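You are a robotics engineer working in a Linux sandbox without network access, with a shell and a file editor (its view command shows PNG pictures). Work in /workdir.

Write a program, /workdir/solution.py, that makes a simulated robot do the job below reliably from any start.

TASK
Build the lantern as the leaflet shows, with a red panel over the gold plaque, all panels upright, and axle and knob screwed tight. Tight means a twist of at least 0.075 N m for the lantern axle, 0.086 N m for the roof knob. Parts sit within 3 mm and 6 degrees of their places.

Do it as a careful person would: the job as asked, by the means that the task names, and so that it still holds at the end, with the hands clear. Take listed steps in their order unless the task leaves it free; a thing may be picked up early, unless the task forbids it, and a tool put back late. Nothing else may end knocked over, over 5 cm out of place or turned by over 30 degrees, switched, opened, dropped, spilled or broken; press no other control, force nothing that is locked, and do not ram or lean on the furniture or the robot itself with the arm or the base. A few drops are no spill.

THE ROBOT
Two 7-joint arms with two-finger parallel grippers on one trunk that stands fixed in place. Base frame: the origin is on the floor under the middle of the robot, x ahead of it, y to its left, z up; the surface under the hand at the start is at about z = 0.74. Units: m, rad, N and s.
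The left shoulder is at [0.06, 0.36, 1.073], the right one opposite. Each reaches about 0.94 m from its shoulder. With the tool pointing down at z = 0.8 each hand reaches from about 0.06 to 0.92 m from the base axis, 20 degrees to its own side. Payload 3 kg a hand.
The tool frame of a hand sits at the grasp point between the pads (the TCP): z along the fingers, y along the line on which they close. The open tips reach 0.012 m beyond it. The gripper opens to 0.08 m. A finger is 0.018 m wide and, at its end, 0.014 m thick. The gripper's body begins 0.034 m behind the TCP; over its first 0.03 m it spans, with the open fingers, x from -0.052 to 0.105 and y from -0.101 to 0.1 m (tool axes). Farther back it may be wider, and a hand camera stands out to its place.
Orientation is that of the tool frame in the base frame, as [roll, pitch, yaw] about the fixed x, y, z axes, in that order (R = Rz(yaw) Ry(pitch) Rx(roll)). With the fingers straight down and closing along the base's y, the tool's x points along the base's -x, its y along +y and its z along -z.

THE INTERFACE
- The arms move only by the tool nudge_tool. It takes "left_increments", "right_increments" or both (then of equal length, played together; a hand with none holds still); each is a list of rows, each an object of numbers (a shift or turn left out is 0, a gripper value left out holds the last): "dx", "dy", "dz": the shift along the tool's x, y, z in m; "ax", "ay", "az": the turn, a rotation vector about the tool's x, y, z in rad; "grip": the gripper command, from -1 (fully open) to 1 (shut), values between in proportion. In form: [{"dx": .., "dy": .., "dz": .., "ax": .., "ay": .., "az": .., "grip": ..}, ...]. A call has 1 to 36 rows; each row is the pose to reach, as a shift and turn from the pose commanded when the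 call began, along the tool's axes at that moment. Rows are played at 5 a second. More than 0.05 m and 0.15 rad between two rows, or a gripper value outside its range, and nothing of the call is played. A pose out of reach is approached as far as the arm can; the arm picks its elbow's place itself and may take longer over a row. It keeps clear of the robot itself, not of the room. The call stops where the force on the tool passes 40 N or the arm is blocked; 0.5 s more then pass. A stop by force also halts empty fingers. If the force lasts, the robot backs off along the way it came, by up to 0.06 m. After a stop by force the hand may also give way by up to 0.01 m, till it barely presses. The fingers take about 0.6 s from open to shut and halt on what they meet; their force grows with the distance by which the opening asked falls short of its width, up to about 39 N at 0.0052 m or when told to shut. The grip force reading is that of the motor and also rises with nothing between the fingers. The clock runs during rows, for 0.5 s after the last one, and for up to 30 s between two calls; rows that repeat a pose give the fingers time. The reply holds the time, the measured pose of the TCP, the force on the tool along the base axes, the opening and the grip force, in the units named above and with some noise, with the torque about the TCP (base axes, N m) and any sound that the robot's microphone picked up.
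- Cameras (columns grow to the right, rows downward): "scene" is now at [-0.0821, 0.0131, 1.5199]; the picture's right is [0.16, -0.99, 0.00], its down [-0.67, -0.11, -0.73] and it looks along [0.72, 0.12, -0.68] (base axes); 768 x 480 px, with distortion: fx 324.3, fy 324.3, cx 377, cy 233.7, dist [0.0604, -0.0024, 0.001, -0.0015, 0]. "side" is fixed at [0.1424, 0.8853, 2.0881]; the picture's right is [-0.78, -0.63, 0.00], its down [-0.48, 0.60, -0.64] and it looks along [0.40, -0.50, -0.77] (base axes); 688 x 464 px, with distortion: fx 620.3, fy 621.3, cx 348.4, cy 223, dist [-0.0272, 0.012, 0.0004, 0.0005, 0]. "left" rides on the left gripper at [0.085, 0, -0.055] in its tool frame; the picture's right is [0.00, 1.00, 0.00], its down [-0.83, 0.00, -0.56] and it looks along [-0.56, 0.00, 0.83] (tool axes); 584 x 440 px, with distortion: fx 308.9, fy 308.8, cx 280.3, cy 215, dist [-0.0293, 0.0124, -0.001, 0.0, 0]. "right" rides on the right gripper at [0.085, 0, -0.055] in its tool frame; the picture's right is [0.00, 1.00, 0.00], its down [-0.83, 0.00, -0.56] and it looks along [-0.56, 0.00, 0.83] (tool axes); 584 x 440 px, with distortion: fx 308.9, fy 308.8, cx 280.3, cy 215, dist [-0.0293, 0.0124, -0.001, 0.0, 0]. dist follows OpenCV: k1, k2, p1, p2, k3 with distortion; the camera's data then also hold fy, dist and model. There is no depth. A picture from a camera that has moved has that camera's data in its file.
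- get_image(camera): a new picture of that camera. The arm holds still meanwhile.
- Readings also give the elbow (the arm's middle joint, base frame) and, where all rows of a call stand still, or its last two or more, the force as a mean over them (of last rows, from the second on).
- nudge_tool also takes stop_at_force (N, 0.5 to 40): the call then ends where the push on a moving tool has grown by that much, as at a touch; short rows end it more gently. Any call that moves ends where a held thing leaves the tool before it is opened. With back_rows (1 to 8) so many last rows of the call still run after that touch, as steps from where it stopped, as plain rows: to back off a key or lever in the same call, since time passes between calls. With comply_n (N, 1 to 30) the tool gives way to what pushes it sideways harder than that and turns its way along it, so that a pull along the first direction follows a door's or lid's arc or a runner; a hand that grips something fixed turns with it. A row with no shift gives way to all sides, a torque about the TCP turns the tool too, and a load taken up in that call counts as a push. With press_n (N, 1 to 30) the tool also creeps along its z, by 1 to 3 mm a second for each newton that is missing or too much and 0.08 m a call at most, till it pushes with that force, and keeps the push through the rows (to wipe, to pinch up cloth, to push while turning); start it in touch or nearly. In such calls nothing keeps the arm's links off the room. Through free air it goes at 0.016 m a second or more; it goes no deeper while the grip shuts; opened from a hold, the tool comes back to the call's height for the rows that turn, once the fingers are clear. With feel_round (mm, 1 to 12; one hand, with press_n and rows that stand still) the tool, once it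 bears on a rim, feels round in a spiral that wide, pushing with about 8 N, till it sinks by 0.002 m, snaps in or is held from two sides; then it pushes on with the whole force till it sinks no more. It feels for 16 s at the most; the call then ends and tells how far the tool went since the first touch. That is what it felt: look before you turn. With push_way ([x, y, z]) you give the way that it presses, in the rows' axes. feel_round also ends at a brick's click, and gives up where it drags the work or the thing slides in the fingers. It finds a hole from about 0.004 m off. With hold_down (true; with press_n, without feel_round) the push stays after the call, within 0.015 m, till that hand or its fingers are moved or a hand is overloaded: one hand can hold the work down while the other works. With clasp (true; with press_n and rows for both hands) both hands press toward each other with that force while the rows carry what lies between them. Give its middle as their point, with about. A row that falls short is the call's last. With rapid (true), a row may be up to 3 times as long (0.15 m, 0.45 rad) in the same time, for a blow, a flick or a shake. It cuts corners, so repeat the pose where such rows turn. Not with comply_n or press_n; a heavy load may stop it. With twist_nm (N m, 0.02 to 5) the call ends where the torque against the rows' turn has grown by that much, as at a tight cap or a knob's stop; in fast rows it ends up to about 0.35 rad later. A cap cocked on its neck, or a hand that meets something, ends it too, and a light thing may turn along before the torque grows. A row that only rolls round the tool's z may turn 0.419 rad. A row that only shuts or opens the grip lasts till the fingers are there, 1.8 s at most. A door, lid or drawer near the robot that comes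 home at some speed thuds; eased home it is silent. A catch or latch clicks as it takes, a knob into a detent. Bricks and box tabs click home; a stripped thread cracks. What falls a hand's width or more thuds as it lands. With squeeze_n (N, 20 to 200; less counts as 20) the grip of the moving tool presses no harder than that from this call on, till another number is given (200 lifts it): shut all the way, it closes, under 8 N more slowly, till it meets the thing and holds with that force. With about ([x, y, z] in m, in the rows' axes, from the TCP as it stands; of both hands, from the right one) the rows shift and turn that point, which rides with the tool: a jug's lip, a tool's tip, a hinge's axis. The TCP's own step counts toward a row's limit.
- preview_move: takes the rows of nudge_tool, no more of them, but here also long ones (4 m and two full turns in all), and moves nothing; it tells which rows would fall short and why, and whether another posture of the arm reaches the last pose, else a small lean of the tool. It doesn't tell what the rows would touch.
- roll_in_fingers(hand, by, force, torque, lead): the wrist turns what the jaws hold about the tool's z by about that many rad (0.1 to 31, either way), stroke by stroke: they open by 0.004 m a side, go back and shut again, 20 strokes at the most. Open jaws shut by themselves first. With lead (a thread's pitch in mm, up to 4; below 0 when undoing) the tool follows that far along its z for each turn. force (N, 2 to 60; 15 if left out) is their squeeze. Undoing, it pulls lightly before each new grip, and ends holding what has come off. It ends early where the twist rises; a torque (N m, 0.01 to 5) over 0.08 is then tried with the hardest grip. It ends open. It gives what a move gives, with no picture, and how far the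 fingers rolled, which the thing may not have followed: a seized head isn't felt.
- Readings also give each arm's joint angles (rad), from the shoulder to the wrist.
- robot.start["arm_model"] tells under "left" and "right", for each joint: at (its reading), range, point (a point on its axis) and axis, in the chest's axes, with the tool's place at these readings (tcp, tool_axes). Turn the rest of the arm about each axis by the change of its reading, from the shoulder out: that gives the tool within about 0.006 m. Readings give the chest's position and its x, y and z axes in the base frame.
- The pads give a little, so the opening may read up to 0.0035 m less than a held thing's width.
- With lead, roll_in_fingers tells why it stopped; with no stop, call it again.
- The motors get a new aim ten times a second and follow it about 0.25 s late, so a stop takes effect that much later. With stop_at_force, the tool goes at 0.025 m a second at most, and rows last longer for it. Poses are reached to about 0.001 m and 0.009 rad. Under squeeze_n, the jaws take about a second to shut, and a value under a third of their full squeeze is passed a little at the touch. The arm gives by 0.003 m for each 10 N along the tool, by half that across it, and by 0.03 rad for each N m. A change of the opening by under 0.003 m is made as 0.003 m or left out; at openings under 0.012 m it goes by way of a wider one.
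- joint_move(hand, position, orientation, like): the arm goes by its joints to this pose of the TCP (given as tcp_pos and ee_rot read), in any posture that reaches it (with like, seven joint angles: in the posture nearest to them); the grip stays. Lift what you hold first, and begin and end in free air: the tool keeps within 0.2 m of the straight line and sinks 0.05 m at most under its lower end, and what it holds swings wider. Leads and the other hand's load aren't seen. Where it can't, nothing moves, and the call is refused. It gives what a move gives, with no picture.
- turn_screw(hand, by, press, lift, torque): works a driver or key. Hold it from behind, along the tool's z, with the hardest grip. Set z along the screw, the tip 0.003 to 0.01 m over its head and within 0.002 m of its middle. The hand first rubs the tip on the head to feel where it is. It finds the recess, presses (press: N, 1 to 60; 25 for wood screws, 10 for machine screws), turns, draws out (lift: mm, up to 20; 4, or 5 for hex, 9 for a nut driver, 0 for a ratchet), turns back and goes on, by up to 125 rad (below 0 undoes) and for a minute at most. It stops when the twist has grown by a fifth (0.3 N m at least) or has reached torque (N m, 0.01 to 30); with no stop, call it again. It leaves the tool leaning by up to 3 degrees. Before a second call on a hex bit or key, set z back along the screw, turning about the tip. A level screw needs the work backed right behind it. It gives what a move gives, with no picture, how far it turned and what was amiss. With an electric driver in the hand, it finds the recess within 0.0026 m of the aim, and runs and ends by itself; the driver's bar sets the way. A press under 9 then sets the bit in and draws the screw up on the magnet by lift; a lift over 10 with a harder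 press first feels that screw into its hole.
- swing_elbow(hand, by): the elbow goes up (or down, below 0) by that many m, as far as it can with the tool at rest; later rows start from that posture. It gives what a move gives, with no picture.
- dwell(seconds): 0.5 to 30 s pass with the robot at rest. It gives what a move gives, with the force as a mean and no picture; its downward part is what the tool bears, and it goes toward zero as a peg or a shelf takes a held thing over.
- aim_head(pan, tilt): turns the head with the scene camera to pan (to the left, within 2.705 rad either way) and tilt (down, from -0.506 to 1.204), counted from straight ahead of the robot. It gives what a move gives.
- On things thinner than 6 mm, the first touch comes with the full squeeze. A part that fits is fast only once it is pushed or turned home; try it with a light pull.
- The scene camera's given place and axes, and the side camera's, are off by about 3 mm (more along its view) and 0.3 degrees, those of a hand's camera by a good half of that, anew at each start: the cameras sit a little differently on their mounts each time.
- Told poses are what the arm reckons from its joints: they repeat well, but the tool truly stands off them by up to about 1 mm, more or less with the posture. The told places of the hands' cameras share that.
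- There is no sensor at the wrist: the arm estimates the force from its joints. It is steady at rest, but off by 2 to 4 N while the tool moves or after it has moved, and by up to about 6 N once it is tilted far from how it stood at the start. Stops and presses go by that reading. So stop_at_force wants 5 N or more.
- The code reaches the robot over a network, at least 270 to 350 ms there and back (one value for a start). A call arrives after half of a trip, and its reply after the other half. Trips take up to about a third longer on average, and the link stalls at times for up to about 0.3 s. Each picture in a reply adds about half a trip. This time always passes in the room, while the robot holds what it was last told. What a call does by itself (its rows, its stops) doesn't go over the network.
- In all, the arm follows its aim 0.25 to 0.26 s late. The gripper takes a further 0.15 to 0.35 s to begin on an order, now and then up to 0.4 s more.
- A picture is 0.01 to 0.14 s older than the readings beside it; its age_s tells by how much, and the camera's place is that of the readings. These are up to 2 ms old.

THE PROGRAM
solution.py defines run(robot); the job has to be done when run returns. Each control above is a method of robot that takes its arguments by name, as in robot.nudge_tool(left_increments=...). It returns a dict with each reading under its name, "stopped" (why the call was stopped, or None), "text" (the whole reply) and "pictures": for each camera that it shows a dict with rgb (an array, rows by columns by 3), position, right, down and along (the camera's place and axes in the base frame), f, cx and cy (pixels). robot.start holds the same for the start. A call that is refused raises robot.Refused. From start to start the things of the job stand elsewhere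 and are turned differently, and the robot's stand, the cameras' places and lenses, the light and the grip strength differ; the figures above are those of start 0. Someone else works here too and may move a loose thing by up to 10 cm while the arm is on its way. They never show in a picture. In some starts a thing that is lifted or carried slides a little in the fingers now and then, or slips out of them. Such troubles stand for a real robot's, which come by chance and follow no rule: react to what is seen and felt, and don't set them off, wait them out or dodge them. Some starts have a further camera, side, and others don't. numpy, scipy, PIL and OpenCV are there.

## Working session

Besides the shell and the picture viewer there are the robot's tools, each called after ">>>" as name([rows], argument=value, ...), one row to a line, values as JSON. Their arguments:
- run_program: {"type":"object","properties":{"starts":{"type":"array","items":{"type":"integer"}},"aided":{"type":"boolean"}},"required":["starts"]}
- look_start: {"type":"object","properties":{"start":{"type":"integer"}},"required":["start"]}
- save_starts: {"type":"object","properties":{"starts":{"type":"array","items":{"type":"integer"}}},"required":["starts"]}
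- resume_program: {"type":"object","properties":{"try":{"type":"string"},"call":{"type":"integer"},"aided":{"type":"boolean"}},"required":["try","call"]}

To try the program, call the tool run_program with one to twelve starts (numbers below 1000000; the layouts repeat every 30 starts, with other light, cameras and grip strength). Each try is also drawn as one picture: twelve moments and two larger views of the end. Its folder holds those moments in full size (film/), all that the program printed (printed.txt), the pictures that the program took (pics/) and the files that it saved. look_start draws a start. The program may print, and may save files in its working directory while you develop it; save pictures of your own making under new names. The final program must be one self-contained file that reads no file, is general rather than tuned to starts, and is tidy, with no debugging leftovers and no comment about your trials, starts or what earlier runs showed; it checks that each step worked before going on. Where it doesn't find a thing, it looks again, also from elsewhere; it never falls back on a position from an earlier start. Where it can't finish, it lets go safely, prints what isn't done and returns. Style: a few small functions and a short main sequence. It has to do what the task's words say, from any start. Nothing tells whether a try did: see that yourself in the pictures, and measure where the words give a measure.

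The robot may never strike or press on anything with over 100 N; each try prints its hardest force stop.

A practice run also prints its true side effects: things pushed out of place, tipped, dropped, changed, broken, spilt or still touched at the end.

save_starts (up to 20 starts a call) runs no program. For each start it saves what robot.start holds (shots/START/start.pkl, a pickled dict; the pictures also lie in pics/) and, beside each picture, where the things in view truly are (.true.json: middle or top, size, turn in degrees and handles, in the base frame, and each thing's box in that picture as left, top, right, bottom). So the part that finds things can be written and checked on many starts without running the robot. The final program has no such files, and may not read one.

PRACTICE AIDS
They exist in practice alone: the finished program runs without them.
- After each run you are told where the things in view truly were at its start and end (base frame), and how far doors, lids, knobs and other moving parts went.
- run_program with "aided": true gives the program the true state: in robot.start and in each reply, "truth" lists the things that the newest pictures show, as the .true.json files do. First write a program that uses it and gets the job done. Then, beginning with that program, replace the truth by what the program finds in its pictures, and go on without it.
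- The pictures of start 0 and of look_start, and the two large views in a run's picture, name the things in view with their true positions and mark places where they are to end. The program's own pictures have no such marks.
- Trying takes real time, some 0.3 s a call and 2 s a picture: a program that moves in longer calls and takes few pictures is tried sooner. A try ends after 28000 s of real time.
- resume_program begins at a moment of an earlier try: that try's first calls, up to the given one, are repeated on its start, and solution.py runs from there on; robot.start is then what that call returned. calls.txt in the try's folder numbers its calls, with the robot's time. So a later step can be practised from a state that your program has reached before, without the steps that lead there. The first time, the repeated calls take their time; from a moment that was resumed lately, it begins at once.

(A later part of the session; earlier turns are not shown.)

View /workdir/runs/036_start230/film.png

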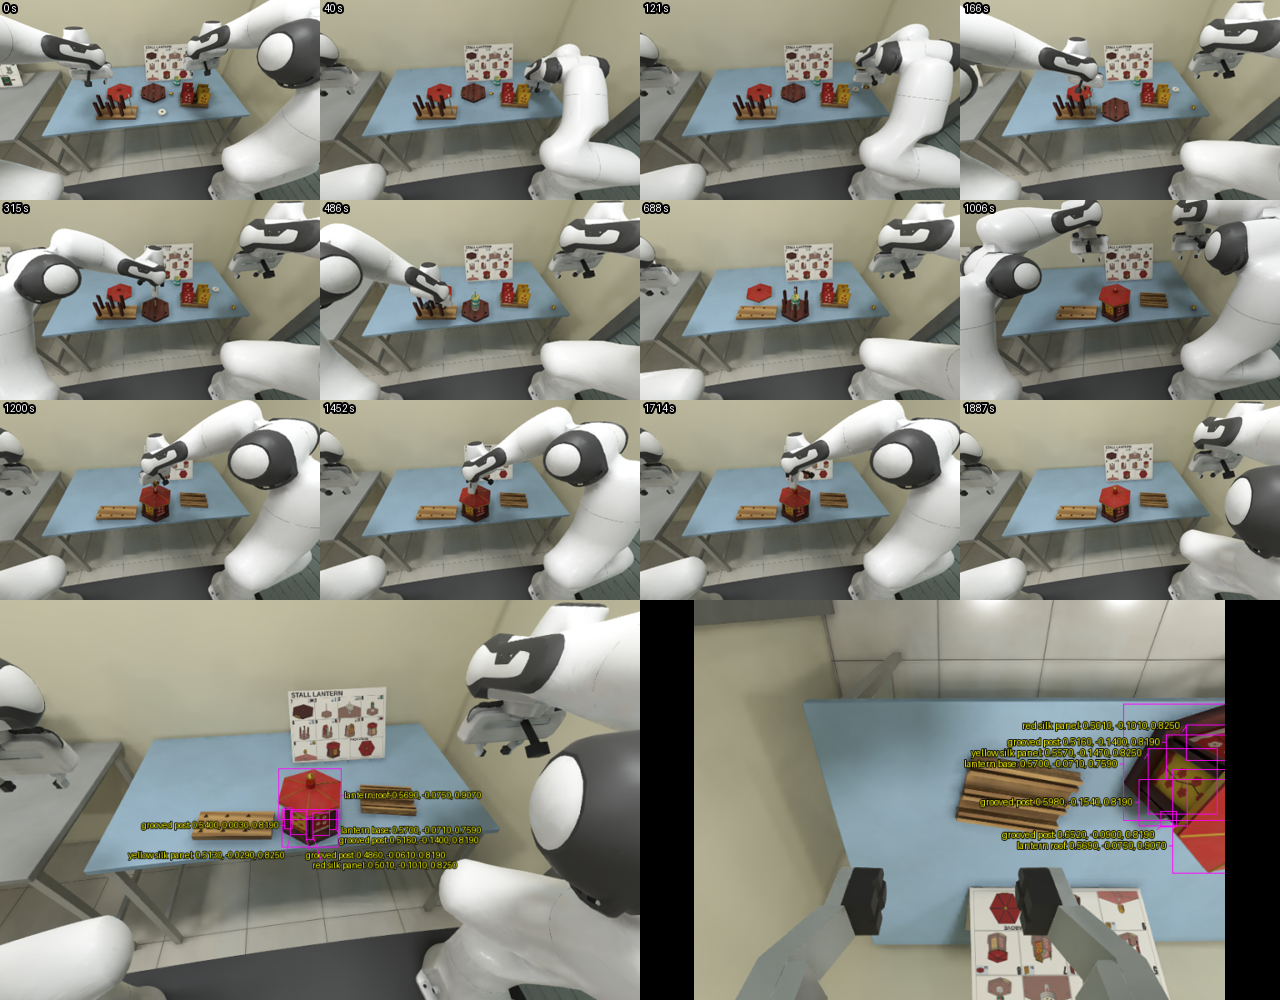

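```bash
cd /workdir; W=200 ./l 036_start230 492 611 'PRINT|roll_|fit |^\[.*> |STOP|changed|feel' | grep -v 'share .[0-2]' | cut -c1-200 | head -70; echo; W=200 ./l 036_start230 335 362 '.' | cut -c1-200
```

```text
[492 1458s] fit height_over_seat knob [.5724 -.0758 .9368] d [-1.3 .4 2.8] [0 0 0] share .60
[492 1458s] fit height_over_seat knob [.5724 -.0758 .9368] d [-1.4 .4 -5.2] [0 0 0] share .60
[495 1480s] roll_ r 0 {by: 16 force: 60 torque: .2 lead: 1.5} [.5732 -.0757 .9524] F [-.9 .5 -.4] o .0381 .1 q [.2 .3 .3 2.1 -.1 .8 -.6] the twist at the wrist rose to the torque asked for fingers rol
[499 1486s] fit height_over_seat knob [.5721 -.076 .9358] d [-1.6 .1 1.8] [0 0 0] share .59
[499 1486s] fit height_over_seat knob [.5725 -.0759 .9367] d [-1.3 .3 -5.3] [0 0 0] share .62
[502 1508s] roll_ r 0 {by: 16 force: 60 torque: .2 lead: 1.5} [.573 -.076 .953] F [.4 -.7 -.9] o .0391 .1 q [.2 .3 .3 2.1 -.1 .8 -.6] the twist at the wrist rose to the torque asked for fingers rolled
[502 1508s] PRINT trouble: the knob doesnt get tight
[502 1508s] > recover
[508 1519s] > survey
[521 1541s] fit st <lambda> [.5715 -.0764 .7411] d [-.5 1.6 1.1] [-1 1 -11] share .43
[521 1541s] fit st <lambda> [.5715 -.0764 .7411] d [-2.3 -.2 1.1] [-1 1 -11] share .43
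[521 1541s] fit st block [.5741 .192 .7401] d [-1.9 2 .1] [0 0 -29] share .80
[521 1541s] fit st block [.5741 .1919 .7402] d [-.1 -.4 .2] [0 0 1] share .80
[521 1541s] fit st comb [.6334 -.3772 .7403] d [1.4 -3.2 .3] [0 0 -27] share .81
[521 1541s] fit st comb [.6334 -.3772 .7402] d [0 0 .2] [0 0 0] share .80
[521 1541s] > locate knob
[521 1541s] > hunt knob
[529 1569s] > hunt knob
[529 1569s] > fit_any_way knob
[529 1569s] fit closely knob [.5721 -.0761 .9367] d [.6 .3 2.7] [5 4 3] share .60
[529 1569s] fit closely knob [.5724 -.0763 .9572] d [.9 .1 -8.9] [5 17 -3] share .58
[529 1569s] fit closely knob [.5721 -.0761 .9367] d [0 0 0] [1 1 1] share .61
[529 1569s] fit closely knob [.5721 -.076 .9368] d [0 0 0] [2 1 2] share .61
[529 1569s] > screw knob
[533 1597s] fit height_over_seat knob [.5724 -.076 .9352] d [.9 .4 1.2] [0 0 0] share .62
[533 1597s] fit height_over_seat knob [.5719 -.0762 .9368] d [.4 .2 -5.2] [0 0 -1] share .52
[536 1617s] roll_ r 0 {by: 16 force: 60 torque: .2 lead: 1.5} [.5721 -.0764 .951] F [-.1 1.4 .6] o .0391 .1 q [0 .3 .5 2.1 -.2 .8 -.6] the twist at the wrist rose to the torque asked for fingers rolle
[540 1623s] fit height_over_seat knob [.5716 -.0755 .9366] d [.1 .9 2.6] [0 0 0] share .61
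[540 1623s] fit height_over_seat knob [.5716 -.0755 .9369] d [.1 .8 -5.1] [0 0 0] share .61
[543 1645s] roll_ r 0 {by: 16 force: 60 torque: .2 lead: 1.5} [.5714 -.0763 .9527] F [.3 .9 -1.0] o .0381 .1 q [.1 .3 .4 2.1 -.2 .8 -.5] the twist at the wrist rose to the torque asked for fingers rol
[547 1651s] fit height_over_seat knob [.5709 -.0762 .936] d [-.7 .1 2] [0 0 0] share .57
[547 1651s] fit height_over_seat knob [.5711 -.0756 .9358] d [-.4 .8 -6.2] [0 0 0] share .61
[550 1673s] roll_ r 0 {by: 16 force: 60 torque: .2 lead: 1.5} [.5713 -.0757 .9523] F [1.2 -.2 .9] o .0391 .0 q [.1 .3 .4 2.1 -.1 .8 -.5] the twist at the wrist rose to the torque asked for fingers rol
[554 1679s] fit height_over_seat knob [.5707 -.0764 .9363] d [-.8 0 2.3] [0 0 0] share .58
[554 1679s] fit height_over_seat knob [.571 -.0756 .937] d [-.5 .8 -5] [0 0 0] share .65
[557 1702s] roll_ r 0 {by: 16 force: 60 torque: .2 lead: 1.5} [.5723 -.0754 .9532] F [.3 1.9 -.4] o .0391 .0 q [.2 .3 .3 2.1 -.1 .8 -.4] the twist at the wrist rose to the torque asked for fingers rol
[561 1708s] fit height_over_seat knob [.5709 -.0759 .9357] d [-.6 .4 1.7] [0 0 0] share .67
[561 1708s] fit height_over_seat knob [.5709 -.076 .9357] d [-.6 .4 -6.3] [0 -1 0] share .65
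[564 1730s] roll_ r 0 {by: 16 force: 60 torque: .2 lead: 1.5} [.5712 -.0758 .9511] F [1.3 -.8 .8] o .0401 .1 q [.2 .3 .3 2.1 -.1 .8 -.5] the twist at the wrist rose to the torque asked for fingers rol
[564 1730s] PRINT trouble: the knob doesnt get tight
[564 1730s] > recover
[570 1742s] > survey
[583 1762s] fit st <lambda> [.5699 -.076 .7411] d [-2.1 -2 1.1] [0 1 9] share .42
[583 1762s] fit st <lambda> [.5699 -.076 .7411] d [-1.6 .4 1.1] [0 1 9] share .42
[583 1762s] fit st block [.5739 .1921 .7397] d [-2.1 2.1 -.3] [0 0 -30] share .81
[583 1762s] fit st block [.5739 .1921 .7397] d [-.1 .2 -.3] [0 0 -1] share .81
[583 1762s] fit st comb [.6332 -.3774 .7401] d [1.2 -3.4 .1] [0 0 -26] share .77
[583 1762s] fit st comb [.6332 -.3775 .74] d [-.1 -.2 0] [0 0 0] share .77
[583 1762s] > locate knob
[583 1762s] > hunt knob
[591 1792s] > hunt knob
[591 1792s] > fit_any_way knob
[591 1792s] fit closely knob [.5704 -.0756 .9362] d [.5 .4 2.2] [9 8 0] share .57
[591 1792s] fit closely knob [.5702 -.0758 .9578] d [.3 .2 -8.3] [-5 17 0] share .55
[591 1792s] fit closely knob [.5703 -.0756 .9363] d [-.1 .1 .1] [5 5 0] share .56
[591 1792s] fit closely knob [.5703 -.0755 .9363] d [0 0 0] [3 2 0] share .56
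[591 1792s] > screw knob
[595 1822s] fit height_over_seat knob [.57 -.0761 .9356] d [.1 -.1 1.6] [-1 0 0] share .62
[595 1822s] fit height_over_seat knob [.5701 -.0759 .9371] d [.2 .1 -4.9] [0 0 -1] share .51
[598 1843s] roll_ r 0 {by: 16 force: 60 torque: .2 lead: 1.5} [.5698 -.0754 .9515] F [.7 1.0 -.2] o .0401 .0 q [.1 .3 .5 2.1 -.2 .8 -.4] the twist at the wrist rose to the torque asked for fingers rol
[602 1849s] fit height_over_seat knob [.5694 -.0751 .9364] d [-.5 .9 2.4] [0 0 0] share .66
[602 1849s] fit height_over_seat knob [.5694 -.0751 .9366] d [-.5 .9 -5.4] [0 0 0] share .65
[605 1871s] roll_ r 0 {by: 16 force: 60 torque: .2 lead: 1.5} [.5701 -.075 .9519] F [-.3 1.8 .0] o .0391 .1 q [.1 .3 .4 2.1 -.1 .8 -.5] the twist at the wrist rose to the torque asked for fingers roll
[609 1877s] fit height_over_seat knob [.569 -.0762 .9363] d [-.9 -.2 2.3] [0 0 0] share .60
[609 1877s] fit height_over_seat knob [.569 -.0762 .9363] d [-.9 -.2 -5.7] [0 0 -1] share .60
[609 1877s] PRINT done: knob
[609 1877s] > lay_down left
[610 1881s] > lay_down right

[335 903s] nudge r 2 [.6419 -.0475 1.0058] F [1.8 .2 .4] o .005 38.3 q [.2 .4 .3 1.7 -.2 1.1 -1.4]
[336 909s] nudge r 25 {sf: 8} [.6418 -.0479 .9208] F [.5 .0 .2] o .005 38.3 q [.2 .5 .3 1.8 -.2 .9 -1.3]
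[337 910s] nudge r 1 [.6418 -.048 .921] F [.4 -.1 .5] o .016 .0 q [.2 .5 .3 1.8 -.2 .9 -1.3]
[338 912s] nudge r 2 [.6423 -.0474 .9903] F [1.2 -.2 -1.2] o .016 .1 q [.2 .4 .3 1.7 -.2 1 -1.4]
[339 913s] nudge r 5 [.6412 -.046 .9756] F [1.8 .3 .7] o .05 .3 q [.2 .5 .3 1.7 -.2 1 -1.4]
[341 918s] nudge r 14 [.6427 -.0474 .9749] F [.9 -.8 -.5] o .05 .0 q [.4 .4 .1 1.7 -.1 1 .1]
[342 918s] fit height_over_seat seated_panel [.6423 -.0469 .7659] d [.5 -.7 2.9] [0 0 -5] share 1.00
[342 918s] fit height_over_seat seated_panel [.6423 -.0469 .7659] d [.5 -.7 -5.1] [0 0 -5] share 1.00
[342 918s] fit height_over_seat seated_panel [.6424 -.0472 .7741] d [.6 -1 -4.9] [1 0 -6] share .78
[342 918s] fit height_over_seat seated_panel [.6425 -.0475 .7844] d [.7 -1.3 -3.6] [0 0 5] share .56
[342 918s] fit height_over_seat seated_panel [.6416 -.0462 .7971] d [-.2 0 .1] [0 0 -1] share .19
[342 918s] PRINT done: yellow panel on side 6
[342 918s] plan roof left [0 0 .049] .029 twists -.29 .04 stretch .665 .587 cost .1 1.6 lean .00 [.5731 -.0738 .8795] .1s
[343 923s] nudge r 17 [.4189 -.4995 1.1217] F [1.1 .2 -.5] o .05 .1 q [-.1 -.6 -.3 2.5 -.2 1.2 -.2]
[344 928s] nudge l 17 [.5738 -.0741 .989] F [.7 .0 1.0] o .0495 .0 q [.6 .5 .2 1.7 -.1 1 .1]
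[345 928s] fit see_lantern <lambda> [.5752 -.077 .7394] d [2.1 -3.2 -.6] [0 0 1] share .41
[345 928s] > take roof left
[346 933s] nudge l 14 [.7902 .1942 .8398] F [-.1 -1.2 .2] o .0465 .0 q [.2 .9 0 1.3 0 1 -.3]
[347 933s] fit st roof [.7908 .1946 .7409] d [1.1 .4 .9] [-1 0 0] share .94
[347 933s] fit st roof [.7908 .1946 .7409] d [1.1 .4 .9] [-1 0 0] share .94
[348 936s] nudge l 2 {sf: 10} [.7903 .1951 .7899] F [.7 -.1 -.1] o .0465 .1 q [.2 1 0 1.3 0 .9 -.3]
[349 936s] fit st roof [.7907 .1948 .7406] d [0 .2 -.3] [-1 0 0] share .75
[349 936s] fit st roof [.7907 .1948 .7406] d [0 .2 -.3] [-1 0 0] share .75
[350 939s] nudge l 1 {squeeze_n: 200} [.7902 .1951 .7899] F [.6 -.6 -.2] o .0288 37.8 q [.2 1 0 1.3 0 .9 -.3]
[351 946s] nudge l 35 [.5753 -.0764 1.0293] F [.7 .1 -3.3] o .0288 37.9 q [.6 .4 .1 1.6 0 1.1 .1]
[352 948s] nudge l 1 [.5756 -.077 1.0137] F [-.6 -.3 -2.3] o .0288 38.4 q [.6 .4 .1 1.6 -.1 1.1 .1]
[353 948s] fit see_held roof [.5758 -.0777 .964] d [.1 .1 0] [2 -1 -1] share .61
[354 949s] nudge l 1 [.5741 -.0769 1.003] F [.0 -.5 -1.7] o .0288 38.0 q [.6 .4 .1 1.6 -.1 1.1 .1]
[355 951s] nudge l 2 [.5755 -.0765 1.0033] F [-.7 .3 -1.7] o .0288 38.0 q [.6 .4 .1 1.6 -.1 1.1 .1]
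[356 952s] nudge l 2 [.5754 -.0764 1.0023] F [.6 -.1 -1.5] o .0288 38.4 q [.6 .4 .1 1.6 -.1 1.1 .1]
[357 953s] nudge l 2 [.5742 -.0775 1.0035] F [.7 .8 -1.3] o .0288 38.1 q [.6 .4 .1 1.6 -.1 1.1 .1]
[358 954s] nudge l 2 [.5752 -.0769 1.003] F [.9 .3 -.6] o .0288 38.1 q [.6 .4 .1 1.6 -.1 1.1 .1]
[359 959s] nudge l 22 {sf: 8} [.5749 -.0765 .939] F [-1.1 -1.0 -.4] o .0276 37.4 q [.6 .5 .1 1.7 -.1 .9 .1] TOUCH21
[360 960s] nudge l 1 [.5751 -.0767 .9389] F [-.3 -.5 .7] o .0446 .1 q [.6 .5 .1 1.7 -.1 .9 .1]
[361 962s] nudge l 2 [.5743 -.0767 1.0086] F [.7 -1.6 1.6] o .0446 .0 q [.6 .4 .1 1.6 -.1 1.1 .1]
[362 962s] fit height_over_seat roof [.5745 -.0759 .8875] d [-.9 1.2 8] [34 21 -122] share .88
[362 962s] fit height_over_seat roof [.5744 -.0759 .8876] d [-.9 1.2 .1] [34 21 -122] share .88
[362 962s] fit height_over_seat roof [.5744 -.0759 .8876] d [-.9 1.2 -7.9] [34 21 -122] share .88
[362 962s] fit height_over_seat roof [.5752 -.0772 .9038] d [-.1 -.1 -.7] [0 0 -2] share .10
[362 962s] fit height_over_seat roof [.5746 -.0775 .9103] d [-.7 -.4 -3.2] [-4 -8 13] share .08
```

```bash
cd /workdir && for s in 230 233 234 236; do echo == $s; W=170 ./l 036_start$s 0 700 'roll_|height_over_seat (axle|knob)|trouble' | awk '/height_over/{if(k!=$1){print; k=$1}; next}{print}' | cut -c1-190; done
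```

```text
== 230
[70 200s] fit height_over_seat axle [.5741 -.0772 .766] d [0 .4 4] [-2 1 0] share .70
[73 273s] roll_ l 0 {by: 16 force: 60 torque: .2 lead: 1.5} [.5732 -.0763 .9308] F [2.0 -1.3 .2] o .0145 .0 q [.4 .6 .4 1.7 -.3 1 -.9] fingers rolled: 16.005 strokes: 7
[77 280s] fit height_over_seat axle [.5729 -.0771 .7632] d [-1.2 .5 1.2] [-1 0 0] share .72
[80 315s] roll_ l 0 {by: 16 force: 60 torque: .2 lead: 1.5} [.5728 -.0774 .9316] F [-1.3 -.5 -.3] o .0143 .1 q [.4 .6 .4 1.7 -.3 .9 -.8] the twist at the wrist rose to th
[84 321s] fit height_over_seat axle [.573 -.0769 .7624] d [-1.1 .7 .4] [-2 -1 0] share .68
[105 376s] PRINT trouble: the drum isnt seen where it was
[366 969s] PRINT trouble: the roof isnt seen in its place
[464 1214s] fit height_over_seat knob [.5729 -.0765 .944] d [-.9 -.3 10] [0 0 0] share .70
[467 1289s] roll_ r 0 {by: 16 force: 60 torque: .2 lead: 1.5} [.5735 -.0768 .9568] F [.8 -.1 -1.3] o .0383 .2 q [.2 .3 .3 2.1 -.1 .8 -.4] fingers rolled: 16.005 strokes: 
[471 1296s] fit height_over_seat knob [.5729 -.0765 .9406] d [-.8 -.4 6.6] [0 0 0] share .60
[474 1371s] roll_ r 0 {by: 16 force: 60 torque: .2 lead: 1.5} [.5728 -.0768 .9529] F [.8 -.5 -.9] o .0393 .1 q [.2 .3 .3 2.1 -.1 .8 -.4] fingers rolled: 16.005 strokes: 7
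[478 1377s] fit height_over_seat knob [.5728 -.0763 .9373] d [-1 -.1 3.3] [0 0 0] share .60
[481 1424s] roll_ r 0 {by: 16 force: 60 torque: .2 lead: 1.5} [.5727 -.077 .953] F [1.0 2.0 -.1] o .0391 .0 q [.2 .3 .3 2.1 -.1 .8 -1] the twist at the wrist rose to the 
[485 1430s] fit height_over_seat knob [.5724 -.0763 .9365] d [-1.4 -.1 2.5] [0 0 0] share .60
[488 1452s] roll_ r 0 {by: 16 force: 60 torque: .2 lead: 1.5} [.5727 -.0762 .9531] F [-.1 -.6 .4] o .0396 .0 q [.2 .3 .3 2.1 -.1 .8 -.6] the twist at the wrist rose to th
[492 1458s] fit height_over_seat knob [.5724 -.0758 .9368] d [-1.3 .4 2.8] [0 0 0] share .60
[495 1480s] roll_ r 0 {by: 16 force: 60 torque: .2 lead: 1.5} [.5732 -.0757 .9524] F [-.9 .5 -.4] o .0381 .1 q [.2 .3 .3 2.1 -.1 .8 -.6] the twist at the wrist rose to th
[499 1486s] fit height_over_seat knob [.5721 -.076 .9358] d [-1.6 .1 1.8] [0 0 0] share .59
[502 1508s] roll_ r 0 {by: 16 force: 60 torque: .2 lead: 1.5} [.573 -.076 .953] F [.4 -.7 -.9] o .0391 .1 q [.2 .3 .3 2.1 -.1 .8 -.6] the twist at the wrist rose to the t
[502 1508s] PRINT trouble: the knob doesnt get tight
[533 1597s] fit height_over_seat knob [.5724 -.076 .9352] d [.9 .4 1.2] [0 0 0] share .62
[536 1617s] roll_ r 0 {by: 16 force: 60 torque: .2 lead: 1.5} [.5721 -.0764 .951] F [-.1 1.4 .6] o .0391 .1 q [0 .3 .5 2.1 -.2 .8 -.6] the twist at the wrist rose to the 
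[540 1623s] fit height_over_seat knob [.5716 -.0755 .9366] d [.1 .9 2.6] [0 0 0] share .61
[543 1645s] roll_ r 0 {by: 16 force: 60 torque: .2 lead: 1.5} [.5714 -.0763 .9527] F [.3 .9 -1.0] o .0381 .1 q [.1 .3 .4 2.1 -.2 .8 -.5] the twist at the wrist rose to th
[547 1651s] fit height_over_seat knob [.5709 -.0762 .936] d [-.7 .1 2] [0 0 0] share .57
[550 1673s] roll_ r 0 {by: 16 force: 60 torque: .2 lead: 1.5} [.5713 -.0757 .9523] F [1.2 -.2 .9] o .0391 .0 q [.1 .3 .4 2.1 -.1 .8 -.5] the twist at the wrist rose to th
[554 1679s] fit height_over_seat knob [.5707 -.0764 .9363] d [-.8 0 2.3] [0 0 0] share .58
[557 1702s] roll_ r 0 {by: 16 force: 60 torque: .2 lead: 1.5} [.5723 -.0754 .9532] F [.3 1.9 -.4] o .0391 .0 q [.2 .3 .3 2.1 -.1 .8 -.4] the twist at the wrist rose to th
[561 1708s] fit height_over_seat knob [.5709 -.0759 .9357] d [-.6 .4 1.7] [0 0 0] share .67
[564 1730s] roll_ r 0 {by: 16 force: 60 torque: .2 lead: 1.5} [.5712 -.0758 .9511] F [1.3 -.8 .8] o .0401 .1 q [.2 .3 .3 2.1 -.1 .8 -.5] the twist at the wrist rose to th
[564 1730s] PRINT trouble: the knob doesnt get tight
[595 1822s] fit height_over_seat knob [.57 -.0761 .9356] d [.1 -.1 1.6] [-1 0 0] share .62
[598 1843s] roll_ r 0 {by: 16 force: 60 torque: .2 lead: 1.5} [.5698 -.0754 .9515] F [.7 1.0 -.2] o .0401 .0 q [.1 .3 .5 2.1 -.2 .8 -.4] the twist at the wrist rose to th
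[602 1849s] fit height_over_seat knob [.5694 -.0751 .9364] d [-.5 .9 2.4] [0 0 0] share .66
[605 1871s] roll_ r 0 {by: 16 force: 60 torque: .2 lead: 1.5} [.5701 -.075 .9519] F [-.3 1.8 .0] o .0391 .1 q [.1 .3 .4 2.1 -.1 .8 -.5] the twist at the wrist rose to the
[609 1877s] fit height_over_seat knob [.569 -.0762 .9363] d [-.9 -.2 2.3] [0 0 0] share .60
== 233
[72 183s] fit height_over_seat axle [.6369 -.0121 .7646] d [0 .4 2.6] [-2 2 0] share .77
[75 256s] roll_ l 0 {by: 16 force: 60 torque: .2 lead: 1.5} [.6361 -.0117 .9306] F [1.4 -.3 .3] o .0143 .1 q [.3 .6 .3 1.6 -.2 1 -1] fingers rolled: 16.005 strokes: 7
[79 262s] fit height_over_seat axle [.6357 -.0116 .7622] d [-1.1 .9 .2] [0 3 0] share .73
[82 317s] roll_ l 0 {by: 11 force: 60 torque: .2 lead: 1.5} [.6349 -.0111 .9315] F [-.6 -2.3 .7] o .0143 .0 q [.1 .6 .6 1.6 -.4 1 -2.1] fingers rolled: 10.996 strokes: 5
[86 323s] fit height_over_seat axle [.6362 -.0114 .7619] d [-.6 1.1 -.1] [3 1 0] share .78
[327 862s] PRINT trouble: the knob isnt seen where it was
[371 990s] fit height_over_seat knob [.6366 -.0119 .9416] d [-.1 -.3 7.6] [0 0 -1] share .74
[374 1065s] roll_ l 0 {by: 16 force: 60 torque: .2 lead: 1.5} [.6358 -.0108 .9543] F [.0 -.8 2.7] o .0395 .1 q [.3 .6 .4 1.6 -.2 1 -1] fingers rolled: 16.005 strokes: 7
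[378 1071s] fit height_over_seat knob [.6362 -.0115 .9386] d [-.6 .1 4.6] [0 0 0] share .67
[381 1146s] roll_ l 0 {by: 16 force: 60 torque: .2 lead: 1.5} [.636 -.0112 .9519] F [1.4 -1.0 2.8] o .0388 .1 q [.3 .6 .4 1.6 -.2 1 -.9] fingers rolled: 16.005 strokes: 7
[385 1152s] fit height_over_seat knob [.6361 -.011 .9356] d [-.6 .6 1.6] [0 0 0] share .71
[388 1200s] roll_ l 0 {by: 16 force: 60 torque: .2 lead: 1.5} [.6359 -.0107 .9499] F [1.1 .1 2.5] o .0395 .1 q [.3 .6 .4 1.6 -.2 1 -1.1] the twist at the wrist rose to th
[392 1206s] fit height_over_seat knob [.6359 -.0108 .9348] d [-.8 .8 .8] [0 0 0] share .63
== 234
[64 165s] fit height_over_seat axle [.6283 -.0121 .7646] d [-.8 .5 2.6] [-1 -1 0] share .76
[67 237s] roll_ l 0 {by: 16 force: 60 torque: .2 lead: 1.5} [.628 -.0106 .9285] F [-.3 .1 .5] o .0144 .1 q [.2 .6 .5 1.7 -.4 1 -.9] fingers rolled: 16.005 strokes: 7
[71 243s] fit height_over_seat axle [.6279 -.0112 .7629] d [-1.2 1.4 .9] [-1 0 0] share .49
[74 298s] roll_ l 0 {by: 11 force: 60 torque: .2 lead: 1.5} [.628 -.0096 .9308] F [-.3 -1.2 .3] o .0146 .1 q [0 .6 .6 1.7 -.4 1 -2.1] fingers rolled: 10.996 strokes: 5
[78 304s] fit height_over_seat axle [.624 -.0108 .7619] d [-5.1 1.8 -.1] [-1 -1 0] share .75
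[356 925s] fit height_over_seat knob [.6243 -.012 .9425] d [-.6 .8 8.5] [0 0 0] share .59
[359 1000s] roll_ l 0 {by: 16 force: 60 torque: .2 lead: 1.5} [.6234 -.0119 .9546] F [-.4 1.1 .0] o .0395 .1 q [.3 .5 .4 1.7 -.2 1 -1] fingers rolled: 16.005 strokes: 7
[363 1006s] fit height_over_seat knob [.6235 -.0123 .9392] d [-1.4 .4 5.2] [0 0 0] share .59
[366 1015s] roll_in_fingers REFUSED the controller broke the call off; the robot may have moved
[371 1088s] fit height_over_seat knob [.6186 -.0093 .9359] d [-6.3 3.5 1.9] [0 0 0] share .67
[374 1137s] roll_ l 0 {by: 16 force: 60 torque: .2 lead: 1.5} [.6172 -.0096 .9493] F [-.6 -.6 1.0] o .0393 .0 q [.3 .5 .3 1.7 -.2 1 -.6] the twist at the wrist rose to th
[378 1144s] fit height_over_seat knob [.617 -.0097 .9343] d [-8 3 .3] [-1 -1 -1] share .62
== 236
[77 205s] fit height_over_seat axle [.5974 -.0513 .765] d [0 .6 3] [0 0 0] share .74
[80 278s] roll_ l 0 {by: 16 force: 60 torque: .2 lead: 1.5} [.5986 -.0493 .9309] F [-1.5 -1.6 -2.1] o .0146 .0 q [.3 .6 .4 1.7 -.3 .9 -.9] fingers rolled: 16.005 strokes:
[84 284s] fit height_over_seat axle [.5984 -.0491 .7625] d [1 2.7 .5] [-2 2 0] share .69
[87 340s] roll_ l 0 {by: 11 force: 60 torque: .2 lead: 1.5} [.5971 -.0487 .9302] F [-.7 .3 1.3] o .0144 .2 q [.1 .6 .6 1.7 -.4 1 -2.1] fingers rolled: 10.996 strokes: 5
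[91 346s] fit height_over_seat axle [.6024 -.0476 .7621] d [4.9 4.2 .1] [-2 2 0] share .69
[132 450s] PRINT trouble: the post 1 has slipped out of the fingers
[395 1044s] fit height_over_seat knob [.6033 -.0484 .9424] d [0 .4 8.4] [0 0 0] share .78
[398 1052s] roll_in_fingers REFUSED the controller broke the call off; the robot may have moved
[403 1126s] fit height_over_seat knob [.5979 -.0469 .9385] d [-5.4 1.9 4.5] [0 0 0] share .67
[406 1134s] roll_in_fingers REFUSED the controller broke the call off; the robot may have moved
[411 1210s] fit height_over_seat knob [.5976 -.0469 .9352] d [-5.7 2 1.2] [0 0 0] share .66
[414 1257s] roll_ l 0 {by: 16 force: 60 torque: .2 lead: 1.5} [.598 -.0462 .951] F [-.4 -.8 -.8] o .0382 .1 q [.3 .5 .4 1.7 -.3 1 -1] the twist at the wrist rose to the t
[418 1263s] fit height_over_seat knob [.5976 -.0467 .9341] d [-5.7 2.1 .1] [0 0 0] share .73
```

```bash
cd /workdir; ls -ld --time-style=full-iso runs/036* runs/035*; ls -l --time-style=full-iso runs/036_start236/ | head; ls runs/036_start230/pics | sed -n '1,3p'; cat m.py | head -20
```

```text
drwxr-xr-x 4 agent agent 4096 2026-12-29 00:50:13.013459919 +0000 runs/035_start216
drwxr-xr-x 4 agent agent 4096 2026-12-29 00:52:43.345465414 +0000 runs/035_start220
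drwxr-xr-x 4 agent agent 4096 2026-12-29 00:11:43.409375505 +0000 runs/035_start221
drwxr-xr-x 4 agent agent 4096 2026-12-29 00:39:13.109435800 +0000 runs/035_start225
drwxr-xr-x 4 agent agent 4096 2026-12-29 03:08:49.841763892 +0000 runs/036_start230
drwxr-xr-x 4 agent agent 4096 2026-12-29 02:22:39.261662630 +0000 runs/036_start233
drwxr-xr-x 4 agent agent 4096 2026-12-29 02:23:12.865663858 +0000 runs/036_start234
drwxr-xr-x 4 agent agent 4096 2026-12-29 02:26:51.261671840 +0000 runs/036_start236
total 2240
-rw-r--r-- 1 agent agent    9387 1970-01-01 00:00:00.000000000 +0000 calls.txt
drwxr-xr-x 2 agent agent    4096 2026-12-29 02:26:51.165671837 +0000 film
-rw-r--r-- 1 agent agent 1440343 1970-01-01 00:00:00.000000000 +0000 film.png
-rw-r--r-- 1 agent agent   93327 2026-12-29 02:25:42.453186785 +0000 log.txt
drwxr-xr-x 2 agent agent   12288 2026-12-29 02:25:20.799997215 +0000 pics
-rw-r--r-- 1 agent agent      90 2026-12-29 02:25:42.453669325 +0000 printed.txt
-rw-r--r-- 1 agent agent   92408 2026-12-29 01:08:54.174941820 +0000 solution.py
-rw-r--r-- 1 agent agent    1563 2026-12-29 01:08:55.467615962 +0000 state_0000.pkl
-rw-r--r-- 1 agent agent   30373 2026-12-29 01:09:16.277672342 +0000 state_0005.pkl
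000_left.json
000_left.png
000_right.json
# m.py cols scale RUN:name[:x0,y0,x1,y1] ... (hand pictures are turned by 180 degrees; the crop is in the turned picture)
from dv import *
cols,W=int(sys.argv[1]),int(sys.argv[2]); H=W*3//4; ims=[]; run=None
for a in sys.argv[3:]:
    p=a.split(':')
    if p[0]: run=glob.glob(f'/workdir/runs/{p[0]}*')[0]
    if p[1][0]=='c': p[1]=picname(run.split('/')[-1],int(p[1][1:]))
    f=sorted(glob.glob(f'{run}/pics/{p[1]}*.png')+glob.glob(f'{run}/{p[1]}*.png')+glob.glob(f'{run}/{p[1]}*.jpg'))[0]; im=cv2.imread(f)
    if '/pics/' in f and('left' in f or 'right' in f): im=im[::-1,::-1]
    if len(p)>2: x0,y0,x1,y1=map(int,p[2].split(',')); im=im[y0:y1,x0:x1]
    k=min(W/im.shape[1],H/im.shape[0]); im=cv2.resize((255*(im/255.)**.8).astype(np.uint8),None,fx=k,fy=k,interpolation=cv2.INTER_CUBIC if k>1 else cv2.INTER_AREA)[:H,:W]
    o=np.zeros((H,W,3),np.uint8); o[:im.shape[0],:im.shape[1]]=im; cv2.putText(o,f.split('/')[-1][:-4],(5,18),0,0.55,(0,0,255),2); ims.append(o)
while len(ims)%cols: ims.append(ims[0]*0)
cv2.imwrite('/workdir/tmp/a.png',np.vstack([np.hstack(ims[i:i+cols]) for i in range(0,len(ims),cols)]))
```

```bash
cd /workdir && python m.py 3 520 036_start230:c345 036_start230:c349 036_start230:c353 036_start230:c362 036_start230:c419 036_start230:c609 && for r in runs/03[3-6]*; do echo $r $(grep -E 'see_held roof|height_over_seat roof' $r/log.txt | awk '{if(k!=$1){print; k=$1}}' | sed -E 's/.*fit (see_held|height_over_seat) roof_shape \[[^]]*\]/\1/' | tr -s ' ' | tr '\n' '|'); done
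```

```text
runs/033_start183
runs/033_start185
runs/033_start189 see_held d [ 0.1 -0.4 0.4] [-2. 1. -6.] share 0.68|height_over_seat d [-0.2 0.1 5.8] [ -7. -18. -103.] share 0.62|height_over_seat d [-2.8 3.3 10.5] [ -2. -1. -118.] share 0.62|see_held d [-0.1 -0. -0.1] [ 2. -6. 134.] share 0.60|height_over_seat d [ 0.1 0.9 11.3] [-18. 4. 5.] share 0.76|height_over_seat d [ 0.3 1.2 11.7] [-23. 1. 8.] share 0.58|see_held d [ 0. 0. -0.3] [ 9. -16. 113.] share 0.61|height_over_seat d [ 1.3 1. 11.2] [-14. -4. 22.] share 0.79|height_over_seat d [ 1.7 1.8 11.3] [-18. -5. 25.] share 0.61|see_held d [-0.4 -0.2 -0.3] [ 6. -8. 124.] share 0.63|height_over_seat d [-0.1 3.4 7.7] [30. -5. 19.] share 0.74|height_over_seat d [0.2 3.8 7.6] [27. -6. 22.] share 0.63|
runs/033_start194 see_held d [-0.3 -0. -0.2] [ -2. 1. -133.] share 0.66|height_over_seat d [-0.4 -0.5 0.3] [-1. 3. 3.] share 0.82|
runs/034_start60
runs/035_start216 see_held d [ 0. -0.2 -0. ] [-1. -0. -4.] share 0.89|height_over_seat d [-0.4 0.1 0.8] [-2. 1. -3.] share 0.89|
runs/035_start220 see_held d [-1.4 0.8 0. ] [ -1. -3. -143.] share 0.78|see_held d [0. 0. 0.] [-0. -0. 0.] share 0.77|height_over_seat d [ 1.1 -0.2 0.9] [-3. -4. 1.] share 0.88|
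runs/035_start221
runs/035_start225 see_held d [-0.4 -1. -0.5] [ -5. 4. 135.] share 0.79|height_over_seat d [-0.4 0.4 1.1] [ 1. 1. -5.] share 0.89|
runs/036_start230 see_held d [ 0.1 0.1 -0. ] [ 2. -1. -1.] share 0.61|height_over_seat d [-0.9 1.2 8. ] [ 34. 21. -122.] share 0.88|height_over_seat d [-1.3 1.3 8.4] [ 36. 22. -123.] share 0.72|height_over_seat d [0.1 1.3 8.6] [36. 20. -2.] share 0.74|see_held d [ 0. -0.1 -0.1] [-2. -1. 2.] share 0.73|see_held d [-0. 0.1 0. ] [2. 1. 0.] share 0.74|height_over_seat d [-0.3 0.7 1.4] [-3. 1. 35.] share 0.85|
runs/036_start233 see_held d [-0.1 -0.1 -0.2] [-0. -1. -3.] share 0.92|height_over_seat d [0.2 0.1 0.1] [ 0. 1. -5.] share 0.91|
runs/036_start234 see_held d [-0.4 0.4 -0.1] [ 1. 0. 124.] share 0.55|see_held d [-0.1 0. 0. ] [ 1. 2. -0.] share 0.56|height_over_seat d [-0.6 -0.8 0.9] [-1. -5. -1.] share 0.85|
runs/036_start236 see_held d [-0.1 1. 0.1] [ -1. 3. -130.] share 0.71|height_over_seat d [ 0.3 -0.6 0.9] [-2. -1. -5.] share 0.83|grep: runs/034_start60/log.txt: No such file or directory
```

View /workdir/tmp/a.png

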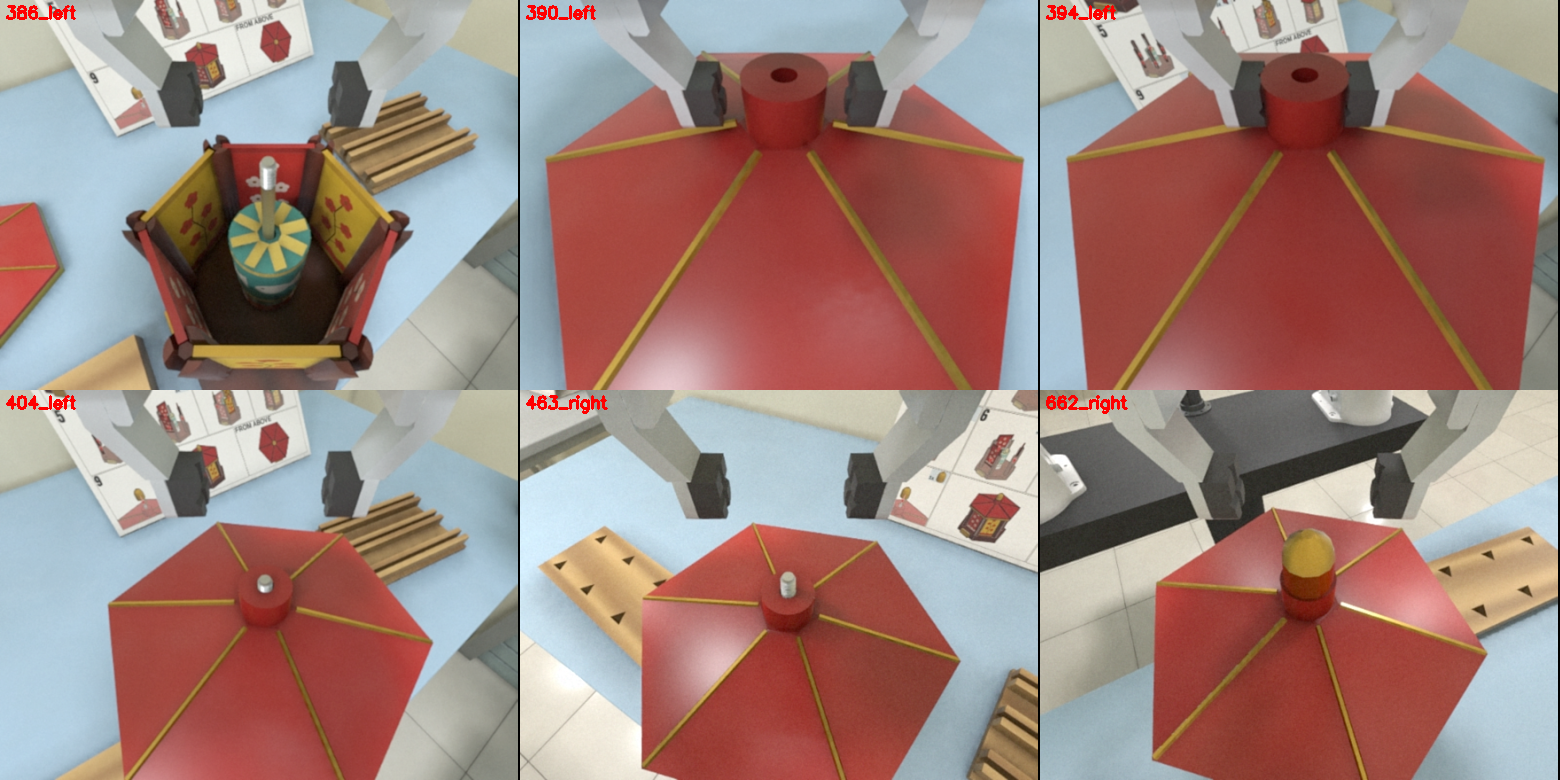

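```bash
cd /workdir && cat cs.py | head -70; grep -n "def picname" -A 8 dv.py; nproc; for d in runs/0[23]*; do echo $d $(stat -c %y $d/solution.py | cut -c9-16) $(stat -c %y $d | cut -c9-16); done | tail -45
```

```text
# cases from the logs
from hs import *
RUNS=[f.split('/')[1] for f in sorted(glob.glob('runs/02[89]*/log.txt')+glob.glob('runs/03[1-9]*/log.txt')+glob.glob('runs/04*/log.txt'))]
def lines(run):
    out=[]
    for l in open(f'runs/{run}/log.txt'):
        m=re.match(r'\[(\d+) \d+s\] (.*)',l)
        if m: out.append((int(m.group(1)),m.group(2)))
    return out
def nums(s): return np.array([float(x) for x in re.findall(r'-?\d+\.?\d*(?:e-?\d+)?',s)])
def fitline(l):
    m=re.match(r'\s*fit (\S+) (\S+) \[([^\]]*)\] d \[([^\]]*)\] \[([^\]]*)\] share (\S+)',l)
    return m and dict(fn=m.group(1),shape=m.group(2),p=nums(m.group(3)),d=nums(m.group(4))/1e3,r=nums(m.group(5))/1e3,share=float(m.group(6)))
def takes(kind):
    """(run, name, [above call, between call], [held calls], opening)"""
    for run in RUNS:
        L=lines(run); cur=None
        for c,l in L:
            if l.startswith('> take') or l.startswith('> recover') or 'PRINT done' in l:
                if cur and len(cur['see'])>0: yield cur
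                cur=None
                if l.startswith('> take') and kind in l: cur=dict(run=run,name=' '.join(l.split()[2:-1]),hand=l.split()[-1],call=c,see=[],held=[],lant=[])
            f=fitline(l)
            if cur and f:
                key={'fit_standing':'see','<genexpr>':'see','see_held':'held','see_lantern':'lant'}.get(f['fn'])
                if key and c not in [x[0] for x in cur[key]]: cur[key].append((c,f))
        if cur and cur['see']: yield cur
import contextlib,io
def seen_groups(kind,which=(0,1),least=.45,limit=40):
    G=[]
    for t in takes(kind):
        sc=scene_at(t['run'],t['call']); part=sc.things[t['name']]
        if part.fallen or part.pose is None or part.pose.R[2,2]<.99: continue
        for k in which:
            if k>=len(t['see']): continue
            c,f=t['see'][k]
            if abs(f['p'][2]-part.pose.p[2])>.003 or norm(f['p']-part.pose.p)>.015: continue
            v=VC(t['run'],c); v=fingers(v,part.grips[0].opening); P=Pose(at(f['p'],TABLE+(part.slot[1][2] if part.slot else 0)),part.pose.R)
            P,s=fit_standing([v],part.shape,part.play,P,.002)
            if s>least: G.append(([v],P,(.002,.002,.0004,*part.play),s,f['share'],t['run'],c))
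    return G[::max(1,len(G)//limit)]
def lantern_cases():
    for run in RUNS:
        name=None
        for c,l in lines(run):
            if l.startswith('> take'): name=' '.join(l.split()[2:-1])
            f=fitline(l)
            if f and f['fn']=='see_lantern': yield run,c,name,f
def lantern_case(run,c,name,f):
    """scene, masked view, logged base pose"""
    sc=scene_at(run,c); v=VC(run,c); part=sc.things[name]; B=standing(at(f['p'],TABLE),sc.base.pose.yaw+f['r'][2])
    held=[fitline(l) for k,l in lines(run) if k==c and 'see_held' in l]
    hide=[v.tool@finger(part.width if held else .05,s) for s in(1,-1)]
    if held:
        yaw=bearing(v.tool.R[:,1])-PI/2; hide+=[standing(held[0]['p'],yaw)@b for b in part.bodies]
    return sc,v.without(*hide),B,(held[0]['p'] if held else None)
class H: pass
def held_case(run,c,name,yaw=None,off=(0,0,0),pv=0):
    h=H(); h.held=all_things()[name]; v=VC(run,c); h.pose=v.tool
    res=[]
    for g in ([h.held.grips[yaw]] if yaw is not None else h.held.grips[:2] if 'post' in name else h.held.grips[:1]):
        hold=Pose(off,turn(pv*Y))@g.inverse(); res.append((fit([v],h.held.shape,h.pose@hold,(.001,.001,.001,.004,.01,.02),h.pose)[1],hold))
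    h.hold=max(res,key=lambda r:r[0])[1]; return h,v
def draw_hits(v,shape,P,sc=3,reach=2):
    pts,tg,c=map(np.concatenate,zip(*shape(P.inverse()@v.camera.p))); n,gap,w,seen=find_edges(v,P@pts,tg@P.R.T,c,reach)
    ok=(abs(gap)<1.2)&(w>.3); im=draw(v,v.rgb,(P@pts)[ok],sc); im=draw(v,v.rgb,(P@pts)[~ok&seen],sc,(255,0,255),im); return im,v.project(P@pts)
def hits_crop(v,shape,P,size,sc=3,pad=10):
    im,q=draw_hits(v,shape,P,sc); a=np.clip(q.min(0)-pad,0,None)*sc; b=(q.max(0)+pad)*sc; im=im[int(a[1]):int(b[1]),int(a[0]):int(b[0])][::-1,::-1]
    w,h=size; k=min(w/im.shape[1],h/im.shape[0]); im=cv2.resize(im,None,fx=k,fy=k,interpolation=cv2.INTER_AREA)[:h,:w]; o=np.zeros((h,w,3),np.uint8); o[:im.shape[0],:im.shape[1]]=im; return o
77:def picname(run,call):
78-    run=glob.glob(f'/workdir/runs/{run}*')[0]
79-    calls=[int(re.match(r'\[(\d+)',l).group(1)) for l in open(f'{run}/log.txt') if ' pic ' in l]
80-    fs=sorted((f.split('/')[-1][:-4] for f in glob.glob(f'{run}/pics/*.png') if '/000_' not in f),key=lambda f:int(f.split('_')[0]))
81-    return fs[len(fs)-len(calls)+calls.index(call)]
82-def VC(run,call): return V(run,picname(run,call))
83-def state(run,call):
84-    f=[f for f in sorted(glob.glob(f'/workdir/runs/{run}*/state_*.pkl')) if int(f[-8:-4])<=call][-1]; st=pickle.load(open(f,'rb')); th=all_things()
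85-    old='post 0' in st['things']
2
runs/024_start51 28 06:00 28 06:27
runs/024_start55 28 06:00 28 06:36
runs/025_start60 28 07:17 28 07:28
runs/025_start61 28 07:17 28 07:27
runs/025_start62 28 07:18 28 07:28
runs/025_start63 28 07:18 28 07:27
runs/025_start65 28 07:17 28 07:27
runs/025_start66 28 07:18 28 07:23
runs/025_start68 28 07:17 28 07:28
runs/025_start69 28 07:18 28 07:31
runs/026_start60 28 07:41 28 07:47
runs/027_start70 28 08:26 28 08:55
runs/027_start71 28 08:26 28 08:47
runs/027_start72 28 08:26 28 08:39
runs/027_start73 28 08:26 28 08:49
runs/028_start102 28 09:11 28 09:44
runs/028_start76 28 09:11 28 09:56
runs/028_start79 28 09:11 28 10:19
runs/028_start90 28 09:11 28 10:11
runs/029_start106 28 10:51 28 12:12
runs/029_start109 28 10:51 28 12:22
runs/029_start120 28 10:51 28 12:01
runs/029_start132 28 10:51 28 11:54
runs/030_start0 28 12:28 28 12:36
runs/031_start107 28 12:54 28 13:29
runs/031_start117 28 12:54 28 13:49
runs/031_start91 28 12:54 28 13:41
runs/031_start98 28 12:54 28 13:27
runs/032_start139 28 14:12 28 15:22
runs/032_start150 28 14:12 28 15:21
runs/032_start152 28 14:12 28 14:45
runs/032_start162 28 14:12 28 19:59
runs/033_start183 28 20:23 28 21:25
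runs/033_start185 28 20:23 28 21:38
runs/033_start189 28 20:23 28 21:49
runs/033_start194 28 20:23 28 21:49
runs/034_start60 28 22:20 28 22:31
runs/035_start216 28 23:23 29 00:50
runs/035_start220 28 23:23 29 00:52
runs/035_start221 28 23:23 29 00:11
runs/035_start225 28 23:23 29 00:39
runs/036_start230 29 01:08 29 03:08
runs/036_start233 29 01:08 29 02:22
runs/036_start234 29 01:08 29 02:23
runs/036_start236 29 01:08 29 02:26
```

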